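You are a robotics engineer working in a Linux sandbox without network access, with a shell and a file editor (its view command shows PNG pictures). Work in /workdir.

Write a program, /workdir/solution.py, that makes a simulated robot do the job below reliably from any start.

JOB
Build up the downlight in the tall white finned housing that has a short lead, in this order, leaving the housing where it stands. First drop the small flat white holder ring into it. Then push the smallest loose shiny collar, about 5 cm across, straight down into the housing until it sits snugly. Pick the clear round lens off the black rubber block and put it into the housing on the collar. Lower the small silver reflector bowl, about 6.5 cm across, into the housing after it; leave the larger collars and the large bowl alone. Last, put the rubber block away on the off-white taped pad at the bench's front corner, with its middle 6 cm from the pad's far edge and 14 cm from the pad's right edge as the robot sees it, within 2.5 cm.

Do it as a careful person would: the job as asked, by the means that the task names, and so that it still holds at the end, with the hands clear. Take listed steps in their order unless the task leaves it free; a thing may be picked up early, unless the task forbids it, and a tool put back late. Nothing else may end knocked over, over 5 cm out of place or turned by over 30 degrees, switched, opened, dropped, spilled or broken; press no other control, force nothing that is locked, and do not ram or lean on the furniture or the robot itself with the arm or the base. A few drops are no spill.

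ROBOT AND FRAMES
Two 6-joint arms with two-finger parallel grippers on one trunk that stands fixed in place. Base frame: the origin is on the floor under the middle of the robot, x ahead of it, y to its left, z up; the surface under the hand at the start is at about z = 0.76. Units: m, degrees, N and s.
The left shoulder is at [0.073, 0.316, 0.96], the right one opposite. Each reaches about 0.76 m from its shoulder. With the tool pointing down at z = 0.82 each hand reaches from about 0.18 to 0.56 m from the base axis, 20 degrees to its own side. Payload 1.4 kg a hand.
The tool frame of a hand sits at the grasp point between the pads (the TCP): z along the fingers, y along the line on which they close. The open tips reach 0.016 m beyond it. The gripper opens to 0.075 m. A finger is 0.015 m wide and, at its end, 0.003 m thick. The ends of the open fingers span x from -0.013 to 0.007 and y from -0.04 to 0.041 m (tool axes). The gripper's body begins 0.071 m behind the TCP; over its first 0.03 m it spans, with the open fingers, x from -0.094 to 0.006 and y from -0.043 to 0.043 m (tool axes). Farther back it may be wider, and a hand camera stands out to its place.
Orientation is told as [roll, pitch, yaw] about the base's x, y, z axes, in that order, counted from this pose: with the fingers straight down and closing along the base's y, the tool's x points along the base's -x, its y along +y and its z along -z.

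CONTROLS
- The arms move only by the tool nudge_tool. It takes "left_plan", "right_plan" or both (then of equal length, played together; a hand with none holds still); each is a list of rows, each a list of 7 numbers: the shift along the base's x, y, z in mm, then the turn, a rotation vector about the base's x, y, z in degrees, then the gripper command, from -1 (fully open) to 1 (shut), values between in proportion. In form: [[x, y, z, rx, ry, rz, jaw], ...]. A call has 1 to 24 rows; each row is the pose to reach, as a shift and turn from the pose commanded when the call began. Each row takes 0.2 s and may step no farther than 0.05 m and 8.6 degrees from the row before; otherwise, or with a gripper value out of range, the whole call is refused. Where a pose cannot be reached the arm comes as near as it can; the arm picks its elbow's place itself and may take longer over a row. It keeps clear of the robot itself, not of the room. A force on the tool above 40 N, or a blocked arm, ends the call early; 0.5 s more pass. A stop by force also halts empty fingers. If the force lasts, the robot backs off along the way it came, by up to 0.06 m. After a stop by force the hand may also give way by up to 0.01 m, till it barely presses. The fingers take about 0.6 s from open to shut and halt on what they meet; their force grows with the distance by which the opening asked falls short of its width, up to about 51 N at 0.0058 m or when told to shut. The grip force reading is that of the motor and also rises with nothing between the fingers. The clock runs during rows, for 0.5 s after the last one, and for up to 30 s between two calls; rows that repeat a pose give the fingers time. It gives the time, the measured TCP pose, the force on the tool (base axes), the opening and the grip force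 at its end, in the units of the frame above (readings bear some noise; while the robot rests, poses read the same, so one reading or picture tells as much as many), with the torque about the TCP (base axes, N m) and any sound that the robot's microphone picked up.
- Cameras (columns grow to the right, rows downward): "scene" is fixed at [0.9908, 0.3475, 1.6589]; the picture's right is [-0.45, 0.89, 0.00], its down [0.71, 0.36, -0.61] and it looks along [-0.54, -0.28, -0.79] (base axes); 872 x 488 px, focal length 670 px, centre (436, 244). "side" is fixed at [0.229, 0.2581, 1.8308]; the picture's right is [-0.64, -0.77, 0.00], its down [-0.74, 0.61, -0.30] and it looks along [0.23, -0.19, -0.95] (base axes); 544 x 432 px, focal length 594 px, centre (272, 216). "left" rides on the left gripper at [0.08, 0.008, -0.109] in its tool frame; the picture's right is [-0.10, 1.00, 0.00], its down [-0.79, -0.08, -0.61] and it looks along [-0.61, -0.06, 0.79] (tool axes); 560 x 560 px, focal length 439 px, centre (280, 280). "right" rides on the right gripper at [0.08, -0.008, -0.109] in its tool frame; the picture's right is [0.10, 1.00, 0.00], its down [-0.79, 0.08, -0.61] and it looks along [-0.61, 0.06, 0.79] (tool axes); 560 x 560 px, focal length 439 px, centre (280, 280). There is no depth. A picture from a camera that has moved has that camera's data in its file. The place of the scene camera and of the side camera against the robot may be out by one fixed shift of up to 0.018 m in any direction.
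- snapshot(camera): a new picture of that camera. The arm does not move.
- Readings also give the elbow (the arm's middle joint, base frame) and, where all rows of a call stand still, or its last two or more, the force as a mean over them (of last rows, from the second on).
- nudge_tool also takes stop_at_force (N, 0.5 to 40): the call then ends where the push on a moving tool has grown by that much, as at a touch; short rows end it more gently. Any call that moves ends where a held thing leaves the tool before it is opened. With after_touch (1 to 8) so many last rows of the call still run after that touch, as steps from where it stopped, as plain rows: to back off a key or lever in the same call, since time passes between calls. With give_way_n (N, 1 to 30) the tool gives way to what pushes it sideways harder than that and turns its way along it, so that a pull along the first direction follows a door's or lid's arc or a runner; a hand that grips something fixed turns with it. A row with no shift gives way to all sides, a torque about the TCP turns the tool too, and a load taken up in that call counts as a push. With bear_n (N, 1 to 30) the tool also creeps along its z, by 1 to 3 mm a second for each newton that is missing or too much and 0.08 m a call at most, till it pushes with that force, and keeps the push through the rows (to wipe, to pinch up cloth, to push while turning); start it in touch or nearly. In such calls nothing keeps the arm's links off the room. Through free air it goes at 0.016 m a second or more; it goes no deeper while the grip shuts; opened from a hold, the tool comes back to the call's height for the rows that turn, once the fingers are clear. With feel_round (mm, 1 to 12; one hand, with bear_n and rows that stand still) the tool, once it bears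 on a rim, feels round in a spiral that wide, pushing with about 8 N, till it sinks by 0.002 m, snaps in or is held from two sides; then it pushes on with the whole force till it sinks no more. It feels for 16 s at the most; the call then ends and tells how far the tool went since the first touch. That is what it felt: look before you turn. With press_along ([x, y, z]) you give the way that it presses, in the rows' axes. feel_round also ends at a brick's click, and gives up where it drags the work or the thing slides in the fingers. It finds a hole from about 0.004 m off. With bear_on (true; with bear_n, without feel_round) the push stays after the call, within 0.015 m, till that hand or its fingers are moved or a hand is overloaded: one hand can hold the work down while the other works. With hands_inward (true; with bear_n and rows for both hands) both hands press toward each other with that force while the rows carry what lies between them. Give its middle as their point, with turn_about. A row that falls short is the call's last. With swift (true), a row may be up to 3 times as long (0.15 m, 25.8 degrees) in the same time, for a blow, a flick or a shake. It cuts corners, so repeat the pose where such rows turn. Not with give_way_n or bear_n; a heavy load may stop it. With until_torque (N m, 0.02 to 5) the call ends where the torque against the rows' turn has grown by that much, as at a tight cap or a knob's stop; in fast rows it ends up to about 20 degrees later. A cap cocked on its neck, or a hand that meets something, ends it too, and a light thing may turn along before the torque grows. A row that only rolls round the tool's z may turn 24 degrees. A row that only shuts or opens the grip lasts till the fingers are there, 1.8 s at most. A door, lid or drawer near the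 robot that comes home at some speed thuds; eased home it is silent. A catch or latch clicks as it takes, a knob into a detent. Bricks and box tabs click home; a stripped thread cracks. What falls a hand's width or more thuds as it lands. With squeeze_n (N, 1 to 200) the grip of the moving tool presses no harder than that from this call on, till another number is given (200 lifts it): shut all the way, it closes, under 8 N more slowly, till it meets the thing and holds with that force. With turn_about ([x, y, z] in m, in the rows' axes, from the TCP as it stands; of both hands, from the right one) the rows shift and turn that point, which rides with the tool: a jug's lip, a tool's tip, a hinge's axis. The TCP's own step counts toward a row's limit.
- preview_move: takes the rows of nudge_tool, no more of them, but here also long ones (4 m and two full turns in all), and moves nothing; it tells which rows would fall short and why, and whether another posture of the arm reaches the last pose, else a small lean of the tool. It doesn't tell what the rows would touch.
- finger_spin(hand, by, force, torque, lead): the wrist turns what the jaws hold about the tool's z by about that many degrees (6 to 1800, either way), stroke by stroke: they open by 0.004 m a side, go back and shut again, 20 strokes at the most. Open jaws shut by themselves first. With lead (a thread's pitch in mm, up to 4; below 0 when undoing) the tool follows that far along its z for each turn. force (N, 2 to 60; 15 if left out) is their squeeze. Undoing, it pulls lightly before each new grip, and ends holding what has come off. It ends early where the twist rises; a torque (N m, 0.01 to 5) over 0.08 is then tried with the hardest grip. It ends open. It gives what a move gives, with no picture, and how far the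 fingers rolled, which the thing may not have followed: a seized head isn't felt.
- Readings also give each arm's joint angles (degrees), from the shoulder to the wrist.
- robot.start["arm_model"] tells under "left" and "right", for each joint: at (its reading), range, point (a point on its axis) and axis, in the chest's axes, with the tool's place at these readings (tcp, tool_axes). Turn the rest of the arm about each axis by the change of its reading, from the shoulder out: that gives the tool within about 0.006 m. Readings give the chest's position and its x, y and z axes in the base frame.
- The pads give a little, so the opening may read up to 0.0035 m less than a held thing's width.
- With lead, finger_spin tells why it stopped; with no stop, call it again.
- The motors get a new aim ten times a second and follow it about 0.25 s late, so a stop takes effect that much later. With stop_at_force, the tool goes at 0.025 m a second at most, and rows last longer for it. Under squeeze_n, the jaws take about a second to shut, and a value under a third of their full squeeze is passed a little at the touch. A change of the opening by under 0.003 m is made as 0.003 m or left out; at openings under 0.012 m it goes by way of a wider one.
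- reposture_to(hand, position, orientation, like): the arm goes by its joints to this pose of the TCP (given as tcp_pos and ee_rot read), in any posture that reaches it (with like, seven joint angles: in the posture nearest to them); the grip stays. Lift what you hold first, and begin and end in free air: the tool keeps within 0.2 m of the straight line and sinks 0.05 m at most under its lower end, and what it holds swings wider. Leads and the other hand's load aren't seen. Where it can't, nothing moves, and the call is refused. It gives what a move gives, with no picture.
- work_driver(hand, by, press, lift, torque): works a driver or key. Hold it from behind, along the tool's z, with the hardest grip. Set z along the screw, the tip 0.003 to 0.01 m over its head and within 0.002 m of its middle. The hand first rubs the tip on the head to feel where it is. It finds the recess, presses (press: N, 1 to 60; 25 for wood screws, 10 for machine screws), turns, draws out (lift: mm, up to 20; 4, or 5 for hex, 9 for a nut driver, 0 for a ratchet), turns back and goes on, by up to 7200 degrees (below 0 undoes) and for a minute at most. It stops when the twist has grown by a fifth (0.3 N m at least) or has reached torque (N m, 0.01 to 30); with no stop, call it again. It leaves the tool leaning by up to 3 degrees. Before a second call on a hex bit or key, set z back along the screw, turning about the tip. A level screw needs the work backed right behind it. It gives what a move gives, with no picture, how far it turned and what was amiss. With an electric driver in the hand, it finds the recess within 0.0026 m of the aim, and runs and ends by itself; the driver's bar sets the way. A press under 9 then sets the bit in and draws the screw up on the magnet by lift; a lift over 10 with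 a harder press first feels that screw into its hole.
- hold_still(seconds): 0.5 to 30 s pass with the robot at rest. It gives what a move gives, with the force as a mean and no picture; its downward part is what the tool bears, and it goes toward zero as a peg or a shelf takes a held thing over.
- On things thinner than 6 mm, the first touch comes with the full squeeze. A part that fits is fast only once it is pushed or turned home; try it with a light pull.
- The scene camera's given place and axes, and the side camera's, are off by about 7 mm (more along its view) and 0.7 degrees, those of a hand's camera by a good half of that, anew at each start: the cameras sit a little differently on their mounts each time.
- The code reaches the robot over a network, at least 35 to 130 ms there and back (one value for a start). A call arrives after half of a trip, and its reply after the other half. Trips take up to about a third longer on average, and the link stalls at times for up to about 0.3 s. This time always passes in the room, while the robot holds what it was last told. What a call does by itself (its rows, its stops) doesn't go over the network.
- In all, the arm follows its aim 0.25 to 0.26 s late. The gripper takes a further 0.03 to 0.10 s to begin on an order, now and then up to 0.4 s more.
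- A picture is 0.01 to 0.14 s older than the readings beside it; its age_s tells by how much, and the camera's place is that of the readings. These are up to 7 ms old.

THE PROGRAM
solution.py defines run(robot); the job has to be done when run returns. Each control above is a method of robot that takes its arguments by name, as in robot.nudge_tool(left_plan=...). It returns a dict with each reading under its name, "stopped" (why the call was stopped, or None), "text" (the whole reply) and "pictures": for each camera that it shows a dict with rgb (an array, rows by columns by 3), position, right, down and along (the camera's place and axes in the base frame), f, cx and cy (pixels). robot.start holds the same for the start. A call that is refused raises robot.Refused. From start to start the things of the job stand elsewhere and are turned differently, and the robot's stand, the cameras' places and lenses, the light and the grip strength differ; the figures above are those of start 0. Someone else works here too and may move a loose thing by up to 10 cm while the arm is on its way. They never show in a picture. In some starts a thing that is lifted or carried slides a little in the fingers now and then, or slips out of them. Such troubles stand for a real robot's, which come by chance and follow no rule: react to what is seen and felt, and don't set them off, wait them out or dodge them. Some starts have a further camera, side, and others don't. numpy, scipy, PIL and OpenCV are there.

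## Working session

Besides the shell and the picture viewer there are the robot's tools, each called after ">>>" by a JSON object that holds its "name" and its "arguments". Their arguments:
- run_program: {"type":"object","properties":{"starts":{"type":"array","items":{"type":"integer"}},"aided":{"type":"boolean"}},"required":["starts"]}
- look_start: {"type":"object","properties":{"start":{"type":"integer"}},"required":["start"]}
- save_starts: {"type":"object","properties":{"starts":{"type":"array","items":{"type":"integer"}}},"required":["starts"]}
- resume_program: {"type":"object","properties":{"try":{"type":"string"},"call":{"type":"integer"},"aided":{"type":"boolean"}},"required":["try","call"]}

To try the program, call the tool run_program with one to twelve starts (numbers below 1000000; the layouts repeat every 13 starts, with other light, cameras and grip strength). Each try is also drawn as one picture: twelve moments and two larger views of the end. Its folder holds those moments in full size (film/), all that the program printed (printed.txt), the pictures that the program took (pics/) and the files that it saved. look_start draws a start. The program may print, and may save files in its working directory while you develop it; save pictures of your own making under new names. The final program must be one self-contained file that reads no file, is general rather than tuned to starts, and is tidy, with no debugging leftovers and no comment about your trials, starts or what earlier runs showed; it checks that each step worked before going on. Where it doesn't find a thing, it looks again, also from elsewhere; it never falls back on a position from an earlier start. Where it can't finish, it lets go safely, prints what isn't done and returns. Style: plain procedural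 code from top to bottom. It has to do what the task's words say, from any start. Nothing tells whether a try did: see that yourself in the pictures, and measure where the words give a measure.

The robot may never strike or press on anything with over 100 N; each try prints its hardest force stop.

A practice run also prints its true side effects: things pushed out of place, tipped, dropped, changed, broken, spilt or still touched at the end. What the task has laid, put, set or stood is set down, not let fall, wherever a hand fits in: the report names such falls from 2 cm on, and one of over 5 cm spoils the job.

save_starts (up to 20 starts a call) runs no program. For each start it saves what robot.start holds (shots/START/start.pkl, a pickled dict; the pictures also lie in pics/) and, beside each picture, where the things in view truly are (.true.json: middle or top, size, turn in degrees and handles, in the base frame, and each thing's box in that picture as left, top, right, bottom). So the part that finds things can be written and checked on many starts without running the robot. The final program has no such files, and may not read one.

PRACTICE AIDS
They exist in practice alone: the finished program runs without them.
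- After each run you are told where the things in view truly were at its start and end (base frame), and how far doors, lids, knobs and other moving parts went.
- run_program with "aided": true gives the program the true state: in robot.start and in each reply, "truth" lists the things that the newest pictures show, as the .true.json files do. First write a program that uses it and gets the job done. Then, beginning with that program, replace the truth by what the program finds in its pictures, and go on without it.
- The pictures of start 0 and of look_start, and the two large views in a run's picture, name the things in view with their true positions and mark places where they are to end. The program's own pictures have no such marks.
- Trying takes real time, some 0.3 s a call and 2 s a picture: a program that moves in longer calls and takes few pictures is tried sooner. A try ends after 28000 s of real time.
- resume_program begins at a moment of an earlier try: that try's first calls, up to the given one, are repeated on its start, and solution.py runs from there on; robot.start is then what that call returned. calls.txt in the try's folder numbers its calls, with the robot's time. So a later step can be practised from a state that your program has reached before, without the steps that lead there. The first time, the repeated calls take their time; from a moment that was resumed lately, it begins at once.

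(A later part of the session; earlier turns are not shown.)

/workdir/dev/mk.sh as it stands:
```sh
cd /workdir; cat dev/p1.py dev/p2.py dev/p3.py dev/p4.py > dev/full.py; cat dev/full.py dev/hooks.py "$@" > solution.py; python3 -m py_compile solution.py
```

```bash
cd /workdir; sed -n 340,660p dev/p4.py
```

```text
        see_load(arm, view)
        if not see_rim(arm, site, hide(view, load["name"], load_top(arm)), 0.02):
            if not locate(arm, site, "housing"):
                raise RuntimeError("the housing is not to be seen")
            rotation = None
            continue
        (tip, facing), rim = tip_pose(arm), site["places"]["housing"]
        righting = turn_onto(facing @ load["axis"], dipped @ UP)
        miss = (rim + aside - waist(arm)) * FLAT + (rim[2] + hover - load_top(arm)[2]) * UP
        righted, askew = turn(righting) @ facing, np.linalg.norm(righting) / (2 if height < 0.01 else 1)
        if askew > 4 and np.linalg.norm(turn_between(usual, righted)) < 25 and inverse(arm, tip + 0.01 * UP, righted)[1]:
            rotation = righted
            move(arm, rim + (hover + 0.004) * UP - rotation @ load["offset"], rotation)
        elif askew > 8:
            raise RuntimeError(f"the {load['name']} hangs askew")
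        elif np.linalg.norm(miss) > 0.012:
            move(arm, tip + miss, rotation)
        elif not -0.005 < miss[2] < 0.003:
            trim(arm, miss)
        elif np.hypot(*miss[:2]) > within:
            trim(arm, miss * FLAT)
        else:
            return
    raise RuntimeError(f"the {load['name']} would not line up with the housing")


def sink_loose(arm, site, aside, within):
    """Takes a part with play down to its seat, or as far as the fingers fit, and centres it there by the camera."""
    load, (tip, rotation) = arm["load"], tip_pose(arm)
    thing, offset = THINGS[load["name"]], rotation @ load["offset"]
    clear = thing.get("clear", 0.0)
    depth = min(thing["seat"] + offset[2] - clear,
                depth_that_fits(max(thing["loosen"], thing["grip"][3]), rotation, aside - offset, 0.002))
    move(arm, tip * FLAT + (site["places"]["housing"][2] - depth + max(0.003, clear)) * UP, rotation)
    # Joints that still strain toward their aims would shift as the fingers open.
    relax(arm)
    for attempt in range(12):
        if not see_rim(arm, site, hand_view(arm), 0.008):
            return False
        rim = site["places"]["housing"]
        miss, above = (rim + aside - waist(arm)) * FLAT, tip_pose(arm)[0][2] - rim[2] + depth
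        if abs(above - 0.001) > 0.003 + 0.0004 * attempt:
            trim(arm, miss - above * UP)
            relax(arm)
        elif np.linalg.norm(miss) > within * (1 + attempt / 6):
            trim(arm, miss)
        else:
            return True
    return False


def sink_close(arm, site, aside):
    """Takes a part that barely fits down to its seat. Returns whether it got there.

    Its low edge dips into the mouth and is drawn back against the wall, which centres it. Then it is levelled.
    """
    load, rim = arm["load"], site["places"]["housing"]
    for _ in range(3):
        if waist(arm)[2] > rim[2] + 0.0075:
            trim(arm, rim + 0.0065 * UP + aside - waist(arm))
    trim(arm, (rim - 0.004 * aside / np.linalg.norm(aside) - waist(arm)) * FLAT)
    for _ in range(2):
        if waist(arm)[2] > rim[2] - 0.007:
            trim(arm, (rim[2] - 0.011 - waist(arm)[2]) * UP)
    if waist(arm)[2] > rim[2] - 0.007:
        return False
    facing = tip_pose(arm)[1]
    level = turn(turn_onto(facing @ load["axis"], UP)) @ facing
    seat = rim - THINGS[load["name"]]["seat"] * UP - level @ load["offset"]
    move(arm, seat + 0.014 * UP, level)
    trim(arm, seat + 0.002 * UP - tip_pose(arm)[0])
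    touch_down(arm, seat[2] - 0.006)
    return tip_pose(arm)[0][2] < seat[2] + 0.0045


def put_in(arm, site, name):
    """Takes the held part down into the housing, lets it go there and draws the fingers out."""
    for swerve in SWERVES:
        if name == "reflector":
            aside = 0.0025 * turn([0, 0, bearing(arm, site["places"]["housing"]) + swerve])[:, 0]
            line_up(arm, site, aside, 0.0015, DIP)
            sunk = sink_close(arm, site, aside)
        else:
            # The collar's skirt has to pass over the ring, wherever that lies, and has little play round it.
            farthest, within = (0.006, 0.0005) if name == "collar" else (0.002, 0.001)
            line_up(arm, site, np.zeros(3), 0.0025)
            sunk = sink_loose(arm, site, clipped(site["aside"], farthest), within)
        if not holds(arm, name):
            raise RuntimeError(f"the {name} is no longer in the fingers")
        if sunk:
            if name == "lens":
                # It has to land softly to stay on the collar's narrow top.
                (tip, rotation), rim = tip_pose(arm), site["places"]["housing"]
                touch_down(arm, rim[2] + 0.002 - depth_that_fits(THINGS[name]["loosen"], rotation, tip - rim, 0.0))
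            release(arm, THINGS[name]["loosen"])
            if name == "ring":
                set_gap(arm, 0.0)
                if reading(arm, "finger_gap") > 0.01:
                    set_gap(arm, THINGS[name]["loosen"])
            rise(arm, site["places"]["housing"][2] + 0.015)
            return
    raise RuntimeError(f"the {name} would not go into the housing")


def reach_in(arm, site, aside, depth, gap=0.0):
    """Brings the fingertips just over a place in the housing, and returns that place."""
    rim = site["places"]["housing"]
    rotation = attitude(bearing(arm, rim), least_tilt(arm, rim))
    set_gap(arm, gap)
    travel(arm, rim + 0.012 * UP, rotation)
    for height, span in ((0.008, 0.02), (0.003, 0.008)):
        if not see_rim(arm, site, hand_view(arm), span):
            raise RuntimeError("the housing is not to be seen")
        place = site["places"]["housing"] + aside - depth * UP
        if height > 0.005:
            move(arm, place + height * UP, rotation)
        settle(arm, place + height * UP, 0.0015, tries=3)
    return place


def press_collar(arm, site, aside):
    """Pushes the collar straight down with the shut fingertips, as long as they stay on its top."""
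    top = reach_in(arm, site, aside, THINGS["collar"]["seat"])
    for force in PUSHES:
        push_down(arm, force)
        if level_distance(tip_pose(arm)[0], top) > 0.009:
            break
    relax(arm)
    rise(arm, site["places"]["housing"][2] + 0.015)


def centre_ring(arm, site, aside):
    """Draws the ring to the middle by its hole. This deep, the fingers nearly fill the mouth and can't go far aside."""
    rim, depth = site["places"]["housing"], THINGS["ring"]["seat"]
    middle = turn([0, 0, bearing(arm, rim)])[:, 0] * depth * np.radians(least_tilt(arm, rim) - UPRIGHT)
    start = middle + clipped(aside - middle, 0.007)
    touch_down(arm, reach_in(arm, site, start, depth)[2] - 0.008)
    tip, rotation = tip_pose(arm)
    end = middle - clipped(0.3 * aside + middle, 0.007)
    move(arm, tip + end - start + 0.0005 * UP, rotation)
    rise(arm, site["places"]["housing"][2] + 0.015)


def centre_collar(arm, site, aside, sideways):
    """Straddles the collar's cone and shoves it sideways to the middle, with the ring under it."""
    top = reach_in(arm, site, aside, THINGS["collar"]["seat"], THINGS["collar"]["loosen"])
    settle(arm, top - 0.005 * UP, 0.0015, tries=3)
    goal = aside - (aside @ sideways + CONE_PLAY * np.sign(aside @ sideways)) * sideways
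    for _ in range(3):
        see_rim(arm, site, hand_view(arm), 0.008)
        miss = (site["places"]["housing"] + goal - tip_pose(arm)[0]) * FLAT
        if np.linalg.norm(miss) < 0.001:
            break
        trim(arm, miss)
    rise(arm, site["places"]["housing"][2] + 0.015)


def look_inside(arm, site, name):
    """Looks down into the housing. Returns how far off the middle the part lies there, or None if it doesn't."""
    for _ in range(2):
        look_at(arm, site["places"]["housing"], into=True)
        view = hand_view(arm)
        housing = measure_standing(view, "housing", site["places"]["housing"], 0.035)
        if housing["quality"] > 0.5:
            return measure_inside(view, housing, name)
        if not locate(arm, site, "housing"):
            break
    raise RuntimeError("the housing is not to be seen")


def fetch(arm, site, name):
    """Finds a part and picks it up, after drawing it clear if it lies right beside the housing. Returns whether it was found."""
    found = locate(arm, site, name)
    for _ in range(2):
        if found and lies_flat(site, found["top"]) and level_distance(found["top"], site["places"]["housing"]) < BESIDE:
            draw_clear(arm, site, name, found["top"])
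            found = locate(arm, site, name)
    if found:
        take(arm, site, name, found, least_tilt(arm, site["places"]["housing"]))
        site["places"].pop(name)
    return bool(found)


def build_in(arm, site, name):
    """Gets one part onto its seat, looking into the housing after each step for what is still to do."""
    pressed, drags = False, 0
    for attempt in range(TRIES):
        try:
            aside = look_inside(arm, site, name) if attempt else None
            sideways = turn([0, 0, bearing(arm, site["places"]["housing"])])[:, 1]
            if aside is None:
                if not fetch(arm, site, name):
                    return False
                put_in(arm, site, name)
            elif name == "ring" and drags < 2 and np.linalg.norm(aside) > THINGS[name]["astray"]:
                drags += 1
                centre_ring(arm, site, aside)
            elif name == "collar" and drags < 2 and not pressed and abs(aside @ sideways) > THINGS[name]["astray"]:
                # Its posts stand to either side, and one of them would be in the reflector's way.
                drags += 1
                centre_collar(arm, site, aside, sideways)
            elif name == "collar" and not pressed:
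                press_collar(arm, site, aside)
                pressed = True
            else:
                site["aside"] = aside
                site["loose"].remove(name)
                return True
        except (RuntimeError, arm["robot"].Refused) as trouble:
            print(f"{name}: {trouble}")
            let_go(arm)
    return False


# ---------------------------------------------------------------- the block

def block_and_goal(views):
    """The block's place and its goal on the pad, as the mean over the pictures that show both. None for what doesn't show."""
    goals, pairs = [], []
    for view in views:
        goal = pad_goal(view)
        if goal is None:
            continue
        goals.append(goal)
        # Nothing else on the pad is dark, so less of the block has to show there.
        hits = [place for score, place in sightings(view, "block", *WORK_AREA)
                if score > 0.75 or level_distance(place, goal) < 0.04]
        if hits:
            pairs.append((hits[0], goal))
    if pairs:
        return np.mean(pairs, 0)
    return None, np.mean(goals, 0) if goals else None


def look_at_pad(site):
    """Looks with the fixed cameras. If the pad doesn't show, the right arm makes way and the left hand looks too."""
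    left, right = site["left"], site["right"]
    block, goal = block_and_goal(fixed_views(site).values())
    if goal is not None:
        return block, goal
    rest(right, joint_angles(right)[0])
    travel(left, left["shoulder"] * FLAT + turn([0, 0, -55]) @ [0.38, 0, BENCH + 0.25], attitude(-55, 20))
    view = bench_view(left)
    rest(left, -30)
    return block_and_goal([view, *fixed_views(site).values()])


def put_block_away(site):
    """Carries the block to the pad, measures where it has come to lie and moves it again till that is right."""
    left, right = site["left"], site["right"]
    site["loose"].append("block")
    rest(left, -30)
    for _ in range(TRIES):
        block, goal = look_at_pad(site)
        if goal is None:
            return False
        if block is not None and level_distance(block, goal) < 0.015:
            return True
        arm, shoulder = (left, -30) if least_tilt(left, goal) < 42 else (right, 40)
        try:
            if arm is right and joint_angles(arm)[0] < 20:
                rest(arm, joint_angles(arm)[0])
                rest(arm, shoulder)
            found = locate(arm, site, "block")
            if not found or block is None and level_distance(found["top"], goal) < 0.015:
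                rest(arm, shoulder)
                return bool(found)
            tilt = max(least_tilt(arm, goal), least_tilt(arm, found["top"]))
            take(arm, site, "block", found, tilt)
            origin = arm["load"]["origin"]
            if block is None or level_distance(origin, block) > 0.03:
                block = origin * FLAT + levels("block")[0] * UP
            set_down(arm, goal + origin - block + BLOCK[2] * UP, attitude(bearing(arm, goal), tilt))
        except (RuntimeError, arm["robot"].Refused) as trouble:
            print(f"block: {trouble}")
            let_go(arm)
        rest(arm, shoulder)
    return False


# ---------------------------------------------------------------- the job

def run(robot):
    left, right = new_arm(robot, "left"), new_arm(robot, "right")
    left["inward"], right["inward"] = -1, 1
    site = dict(robot=robot, left=left, right=right, places={}, aside=np.zeros(3),
                loose=["housing", "ring", "reflector", "lens", "collar"],
                hands={name: ["left", "right"] if name == "block" else ["left"] for name in THINGS},
                shifts={camera: np.zeros(3) for camera in ("scene", "side") if camera in robot.start["pictures"]})
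    to_do = PARTS + ["block"]
    try:
        if tip_pose(right)[0][1] > -0.25:
            rest(right, joint_angles(right)[0])
        housing = locate(left, site, "housing")
        if housing:
            register(site, housing["top"])
            while to_do and (put_block_away(site) if to_do[0] == "block" else build_in(left, site, to_do[0])):
                to_do.pop(0)
    except (RuntimeError, ValueError, robot.Refused) as trouble:
        print("stopped:", trouble)
    if to_do:
        for arm in (left, right):
            if arm["load"] or arm is left:
                let_go(arm)
        print("not done:", ", ".join(to_do))
    else:
        print("done")
```

```bash
cd /workdir; sh dev/mk.sh; wc -l solution.py; cat dev/sm.sh; cat dev/cs.sh; cat dev/hooks.py | head -120
```

```text
1448 solution.py
# one line a start: how each part came to lie
for d in /workdir/runs/$(printf %03d $1)_start*; do echo "$(basename $d) $(for p in ring collar lens reflector; do grep -A6 "release $p" $d/dbg.txt | grep -B3 -m1 'XXXX' ; grep -B1 -A3 "release $p" $d/dbg.txt | grep -o "TRUE \[('$p[^)]*), ('housing', [^]]*\]" | tail -2 | python3 -c "
import sys,re
o=[]
for l in sys.stdin:
    n=[float(x) for x in re.findall(r'-?\d+\.?\d*',l)]
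    o.append('(%.0f,%.0f z%.0f t%d)'%((n[0]-n[6])*1e3,(n[1]-n[7])*1e3,n[4]*1e3,n[3]))
print('$p'[:3],'>'.join(o),end=' ')"; done) pokes $(grep -c '> sink_close' $d/dbg.txt)"; done
# compact trace: cs.sh run start from to
awk -v p="$3" -v q="$4" 'index($0,p){c=1} c&&q!=""&&index($0,q){exit} c{print}' /workdir/runs/$(printf %03d $1)_start$2/dbg.txt | grep -v "<travel\|<rise\|rise<\|^> line_up\|TRUE" | sed 's/^ *//; s/  */ /g; s/\[ /[/g; s/ H \[[0-9 -]*\] t0//; s/ err .*//; s/ gap \([0-9.]*\/\)/ \1/; s/ F \[[^]]*\]//; s/confirm housing/rim/' | cut -c1-${W:-130}


# ======== development hooks
import pickle, time as _time, traceback
np.set_printoptions(precision=1,suppress=True,linewidth=200)
LOG=[]; _R={}
import builtins
_DBG=open('dbg.txt','w')
def print(*a):
    builtins.print(*a,file=_DBG,flush=True)
    if not str(a[0]).startswith((' ','>','<')): builtins.print(*[str(x)[:90] for x in a])
NM=dict(housing='downlight housing',ring='holder ring',collar='reflector collar',lens='lens',reflector='reflector',block='rubber block')
_as_view=as_view
def as_view(picture):
    v=_as_view(picture); v['jpg']=cv2.imencode('.png',np.asarray(picture['rgb'],'u1'))[1]; v['id']=_R['n']=_R.get('n',0)+1; return v
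def _logged(fn):
    f0=globals()[fn]
    def g(view,name,guess,*a,**k):
        f=f0(view,name,guess,*a,**k)
        import sys; who=sys._getframe(1).f_code.co_name.replace('measure_inside','look_inside')
        t=_R.get('T',{}).get(NM[name]); e=''
        if t and t.get('foot_top_z'): e=(f['top']-np.r_[t['centre'][:2],t['foot_top_z'][0]+THINGS[name]['height']])*1e3
        print(f'   [{len(LOG)}] {who} {name}',f['top']*1e3,'d',(f['top']-guess)*1e3,'tilt',f['tilt'][:2],'yaw %.0f'%f['yaw'] if name=='block' else '','q %.2f'%f['quality'],'err',e)
        LOG.append(dict(tag=who+' '+name,name=name,fn=fn,found=dict(f),args=(guess,*a),kw=k,truth=_R.get('T'),call=_R['calls'],view={k:(np.packbits(v) if k=='free' else v) for k,v in view.items() if k not in('grey','slopes')}))
        return f
    globals()[fn]=g
_logged('measure_standing'); _logged('measure_held')
_drive=drive
def _state(arm,tag):
    T=_R.get('T',{}); h=T.get(NM['housing']); n=_R.get('part'); t=T.get(NM.get(n)); s=''
    if h: s+=' H %s t%s'%(np.array(h['centre'])*1e3,h.get('tilt'))
    if h and t: s+=' %s-H %s bot %.0f t%s'%(n[:3],(np.array(t['centre'])-h['centre'])[:2]*1e3,t['foot_top_z'][0]*1e3,t.get('tilt'))
    print('      .',_R['calls'],tag,'tip',tip_pose(arm)[0]*1e3,'F',reading(arm,'wrist_force'),'gap %.1f/%.0f'%(reading(arm,'finger_gap')*1e3,reading(arm,'gripper_force')),s.replace('. ',' ').replace('.]',']'))
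def drive(arm,aim):
    import sys; who=sys._getframe(2).f_code.co_name+'<'+sys._getframe(3).f_code.co_name
    if arm['load']: _R['part']=arm['load']['name']
    try: _drive(arm,aim)
    finally: _state(arm,who)
_set_gap=set_gap
def set_gap(arm,gap,**k):
    _set_gap(arm,gap,**k); _state(arm,'gap>%.1f'%(gap*1e3))
def _wrap(fn,after=None):
    f=globals()[fn]
    def g(*a,**k):
        arm=a[0] if 'side' in a[0] else a[0]['left']
        print(f"> {fn} {[x for x in a[1:] if isinstance(x,(str,int,float))]} t={arm['reply']['time']} call={_R['calls']}")
        try: r=f(*a,**k)
        except Exception as e:
            print('< raised',fn,repr(e)); raise
        if after: after(arm,a,r)
        return r
    globals()[fn]=g
def _tip(arm,a,r): print('<  tip',tip_pose(arm)[0]*1e3,'gap',reading(arm,'finger_gap')*1e3,'F',reading(arm,'wrist_force'),r if r is None or isinstance(r,(bool,np.bool_)) else (r['off']*1e3,r['tilt']) if isinstance(r,dict) else r*1e3)
for _f in ('locate','take','put_in','let_go','set_down','build_in','put_block_away','line_up','sink_loose','sink_close','centre_ring','centre_collar','draw_clear'): _wrap(_f)
for _f in ('press_collar','look_inside','touch_down','calibrate_mount'): _wrap(_f,_tip)
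_release=release
def release(arm,gap):
    load=arm['load']; print('  release',load['name'],'top',load_top(arm)*1e3,'off',tip_pose(arm)[1]@load['offset']*1e3); _truth(arm,load['name']); _release(arm,gap); _truth(arm,load['name'])
def _truth(arm,n):
    if 'truth' in arm['reply']:
        T={x['name']:x for x in arm['reply']['truth']}
        print('  TRUE',[(k,t['centre'],t.get('tilt'),t.get('foot_top_z')) for k in (n,'housing') for t in [T.get(NM[k])] if t])
_bg=block_and_goal
def block_and_goal(views):
    r=_bg(views); print('  block/goal',[None if x is None else x*1e3 for x in r]); return r
class _Count:
    def __init__(s,r): s.r=r
    def __getattr__(s,k):
        a=getattr(s.r,k)
        if k in ('start','Refused'): return a
        def g(**kw):
            _R['calls']+=1; _R['pics']+=k=='snapshot'; o=a(**kw)
            if 'truth' in o: _R['T']={x['name']:x for x in o['truth']}
            if o['stopped']: print('  STOPPED',k,o['stopped'],o['text'][-200:].replace('\n',' | ') if 0 else '')
            for l in o['text'].split('\n'):
                if 'sound' in l.lower() or 'click' in l or 'thud' in l: print('  SOUND',l[:150])
            if kw.get('bear_n'): print('  bear',o['left_tcp_pos'],o['left_wrist_force'],o['stopped'],[l for l in o['text'].split('\n') if not l.startswith(('left','right','chest','time','truth'))])
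            return o
        return g
_run=run
def run(robot):
    _R.update(calls=0,pics=0); t=_time.time()
    try: _run(_Count(robot))
    finally:
        pickle.dump(LOG,open('log.pkl','wb'))
        print('calls',_R['calls'],'pics',_R['pics'],'real %.0f s'%(_time.time()-t),'cpu %.0f'%_time.process_time())
```

```bash
cd /workdir; cut -c1-170 runs/111_start289/dbg.txt | tail -70; cat runs/111_start289/printed.txt | tail
```

```text
      . 71 gap>0.0 tip [538.5 189.6 899.8] F [-6.1  1.5 -1.5] gap 0.6/0  H [467 103 794] t0 rin-H [68 36] bot 760 t180
      . 72 move<travel tip [566.3 153.8 876. ] F [-13.4   1.9  -2.9] gap 0.6/0  H [467 103 794] t0 rin-H [68 36] bot 760 t180
      . 73 move<travel tip [563.4 154.3 845.5] F [ 4.9 -0.8  0.8] gap 0.6/0  H [467 103 794] t0 rin-H [68 36] bot 760 t180
   [18] confirm ring [539.5 139.5 770. ] d [ 1.3 -0.3  0.9] tilt [ 1.7 -0. ]  q 0.78 err [4.5 0.5 7. ]
      . 75 move<hover_over tip [551.1 144.8 806.7] F [2.  0.2 2.6] gap 0.6/0  H [467 103 794] t0 rin-H [68 36] bot 760 t180
   [19] confirm ring [536.8 134.2 768.8] d [-2.6 -2.7 -1.8] tilt [ 0.2 -0.3]  q 0.69 err [ 1.8 -4.8  5.8]
      . 77 move<draw_clear tip [541.7 135.4 781.2] F [13.  -1.6 -0.9] gap 0.6/0  H [467 103 794] t0 rin-H [68 36] bot 760 t180
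   [20] confirm ring [535.5 133.9 769.5] d [-1.  -0.1  0.6] tilt [-0.2 -0.1]  q 0.65 err [ 0.5 -5.1  6.5]
      . 79 trim<settle tip [530.9 134.  768.1] F [-12.5   2.9   0.6] gap 0.6/0  H [467 103 794] t0 rin-H [68 36] bot 760 t180
      . 80 trim<settle tip [535.2 134.9 771.2] F [-0.5  0.3 -2.1] gap 0.6/0  H [467 103 794] t0 rin-H [68 36] bot 760 t180
      . 81 trim<settle tip [536.  133.6 774.3] F [ 7.  -1.2 -2. ] gap 0.6/0  H [467 103 794] t0 rin-H [68 36] bot 760 t180
> touch_down [np.float64(0.7575283841660618)] t=66.5 call=81
      . 82 trim<touch_down tip [538.  132.4 773.2] F [ 6.3 -1.4  1.4] gap 0.6/0  H [467 103 794] t0 rin-H [68 36] bot 760 t180
      . 83 trim<touch_down tip [537.2 132.4 771.6] F [2.  0.5 1.1] gap 0.6/0  H [467 103 794] t0 rin-H [68 36] bot 760 t180
      . 84 trim<touch_down tip [535.8 132.9 768.3] F [-7.8  1.9  0.9] gap 0.6/0  H [467 103 794] t0 rin-H [68 36] bot 760 t180
      . 85 trim<touch_down tip [536.5 133.  766.9] F [-4.   0.6  0.7] gap 0.6/0  H [467 103 794] t0 rin-H [68 36] bot 760 t180
      . 86 trim<touch_down tip [536.2 133.  765.9] F [-4.7  1.   2.9] gap 0.6/0  H [467 103 794] t0 rin-H [68 36] bot 760 t180
      . 87 trim<touch_down tip [536.2 132.8 765.5] F [-5.6  1.1  2.6] gap 0.6/0  H [467 103 794] t0 rin-H [68 36] bot 760 t180
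      . 88 touch_down<g tip [536.6 133.  767. ] F [-1.5  0.4  0.2] gap 0.6/0  H [467 103 794] t0 rin-H [68 36] bot 760 t180
<  tip [536.6 133.  767. ] gap 0.6 F [-1.5  0.4  0.2] None
      . 89 move<draw_clear tip [569.9 180.2 771.2] F [-12.    0.2   2.3] gap 0.4/0  H [467 103 794] t0 rin-H [69 38] bot 760 t180
      . 90 move<rise tip [574.2 180.3 892.8] F [-12.    1.   -1.9] gap 0.6/0  H [467 103 794] t0 rin-H [69 38] bot 760 t180
      . 91 gap>75.0 tip [574.1 181.4 892. ] F [1.1 0.2 1.6] gap 75.0/0  H [467 103 794] t0 rin-H [69 38] bot 760 t180
> locate ['ring'] t=75.4 call=91
      . 94 move<travel tip [533.5 191.9 898.2] F [ 8.7 -1.9  2.1] gap 75.0/0  H [467 103 794] t0 rin-H [69 38] bot 760 t180
   [21] confirm ring [513.4 141.  751.2] d [  4.9  -4.  -11.8] tilt [-0.   0.5]  q 0.88 err [-22.6   0.  -11.8]
> draw_clear ['ring'] t=78.2 call=95
      . 96 gap>0.0 tip [532.5 192.5 895.7] F [ 3.6 -0.7  0.4] gap 0.1/0  H [467 103 794] t0 rin-H [69 38] bot 760 t180
      . 97 travel<hover_over tip [533.8 182.2 884.3] F [-12.1  -0.6  -1.5] gap 0.1/0  H [467 103 794] t0 rin-H [69 38] bot 760 t180
      . 98 move<travel tip [549.5 169.4 874.4] F [-17.6  -3.7  -2.3] gap 0.1/0  H [467 103 794] t0 rin-H [69 38] bot 760 t180
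      . 99 move<travel tip [537.7 170.2 824.7] F [-5.2  1.   0. ] gap 0.1/0  H [467 103 794] t0 rin-H [69 38] bot 760 t180
   [22] confirm ring [535.8 144.9 765.6] d [20.9  3.8 14.6] tilt [1.2 2. ]  q 0.97 err [-0.2  3.9  2.6]
      . 101 move<hover_over tip [573. 158. 802.] F [-19.7  -3.5  -2.4] gap 0.1/0  H [467 103 794] t0 rin-H [69 38] bot 760 t180
   [23] confirm ring [557.7 143.8 779.9] d [19.4  0.4 13.8] tilt [-0.4 -3.5]  q 1.00 err [21.7  2.8 16.9]
      . 103 move<draw_clear tip [555.  147.8 786. ] F [13.7  1.3 -2.5] gap 0.1/0  H [467 103 794] t0 rin-H [69 38] bot 760 t180
   [24] confirm ring [521.9 142.8 760.9] d [-33.6  -1.2 -20.1] tilt [0.3 6.1]  q 0.94 err [-14.1   1.8  -2.1]
< raised draw_clear RuntimeError('the ring is not to be seen under the hand')
> let_go [] t=89.2 call=104
      . 106 move<rise tip [603.5 142.3 897.8] F [-8.8 -2.5 -3.8] gap 0.1/0  H [467 103 794] t0 rin-H [69 38] bot 760 t180
  STOPPED nudge_tool stopped in row 4 (left hand): the force on the tool passed its limit at 40 N (the readings are from after the stop); the commanded pose is now the me
      . 107 gap>75.0 tip [599.  142.7 865. ] F [ 6.6 -0.6 -1.1] gap 75.0/0  H [467 103 794] t0 rin-H [69 38] bot 760 t180
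> locate ['ring'] t=94.7 call=107
      . 110 move<rise tip [608.9 142.4 893.2] F [-15.2   0.6  -1.9] gap 75.0/0  H [467 103 794] t0 rin-H [69 38] bot 760 t180
      . 111 travel<look_at tip [568.7 167.1 887.9] F [11.4 -0.5  2.1] gap 75.0/0  H [467 103 794] t0 rin-H [69 38] bot 760 t180
      . 112 move<travel tip [528.3 193.4 879.5] F [13.6 -1.8  1.9] gap 75.0/0  H [467 103 794] t0 rin-H [69 38] bot 760 t180
   [25] confirm ring [504.7 142.6 737.2] d [ 11.2  -9.9 -25.8] tilt [0.2 0.1]  q 0.85 err [-31.3   1.6 -25.8]
> draw_clear ['ring'] t=99.9 call=113
      . 114 gap>0.0 tip [531.9 192.9 888.9] F [ 4.1 -0.4  0.6] gap 0.0/0  H [467 103 794] t0 rin-H [69 38] bot 760 t180
      . 115 travel<hover_over tip [526.9 183.3 876.7] F [ 1.   0.5 -0.9] gap 0.0/0  H [467 103 794] t0 rin-H [69 38] bot 760 t180
      . 116 move<travel tip [542.6 172.  873.1] F [-15.5  -2.5  -4.1] gap 0.0/0  H [467 103 794] t0 rin-H [69 38] bot 760 t180
      . 117 move<travel tip [535.1 170.1 813.1] F [-2.8  0.  -1.8] gap 0.0/0  H [467 103 794] t0 rin-H [69 38] bot 760 t180
   [26] confirm ring [525.6  86.3 722.1] d [ 20.5 -55.8 -15.2] tilt [3.7 0.1]  q 0.21 err [-10.4 -54.7 -40.9]
< raised draw_clear RuntimeError('the ring is not to be seen under the hand')
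> let_go [] t=108.8 call=118
      . 120 move<rise tip [556.7 168.4 875.4] F [ 5.5 -0.3 -2. ] gap 0.0/0  H [467 103 794] t0 rin-H [69 38] bot 760 t180
      . 121 gap>75.0 tip [559.4 168.4 875.1] F [ 3.4 -1.7 -1.6] gap 74.5/0  H [467 103 794] t0 rin-H [69 38] bot 760 t180
> locate ['ring'] t=113.3 call=121
      . 124 travel<look_at tip [545.2 180.4 880. ] F [ 9.3 -0.1  1. ] gap 74.5/0  H [467 103 794] t0 rin-H [69 38] bot 760 t180
      . 125 move<travel tip [533.4 192.6 894.3] F [ 9.7 -1.7  1.3] gap 74.5/0  H [467 103 794] t0 rin-H [69 38] bot 760 t180
   [27] confirm ring [547.9 136.4 777.5] d [-8.6  6.4 14.5] tilt [-0.6 -2.2]  q 0.91 err [11.9 -4.6 14.5]
> draw_clear ['ring'] t=117.2 call=126
      . 127 gap>0.0 tip [530.  194.5 892.5] F [ 4.2 -0.7  1.5] gap 0.3/0  H [467 103 794] t0 rin-H [69 38] bot 760 t180
      . 128 move<travel tip [563.1 153.6 877.1] F [-4.7  0.  -0.3] gap 0.3/0  H [467 103 794] t0 rin-H [69 38] bot 760 t180
      . 129 move<travel tip [562.9 153.6 853.4] F [ 3.7 -1.9 -0.1] gap 0.3/0  H [467 103 794] t0 rin-H [69 38] bot 760 t180
   [28] confirm ring [534.5 119.4 795.3] d [ -8.2 -18.5  19. ] tilt [ 0.9 -1.1]  q 0.12 err [ -1.5 -21.6  32.3]
< raised draw_clear RuntimeError('the ring is not to be seen under the hand')
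> let_go [] t=125.3 call=130
      . 132 move<rise tip [563.2 153.9 862.1] F [-0.9  0.5 -2.2] gap 0.3/0  H [467 103 794] t0 rin-H [69 38] bot 760 t180
      . 133 gap>75.0 tip [562.5 154.4 868.9] F [ 9.7 -1.5 -0.6] gap 74.6/0  H [467 103 794] t0 rin-H [69 38] bot 760 t180
calls 133 pics 42 real 179 s cpu 17
d268 a89 t0 -> ok t2 H0
d98 a80 t180 -> ok t179 H0
d77 a54 t180 DRAW d79 a55 t180 DRAW -> the ring is not to be seen under the hand H0
d79 a55 t180 DRAW -> the ring is not to be seen under the hand H0
d79 a55 t180 DRAW -> the ring is not to be seen under the hand H0
```

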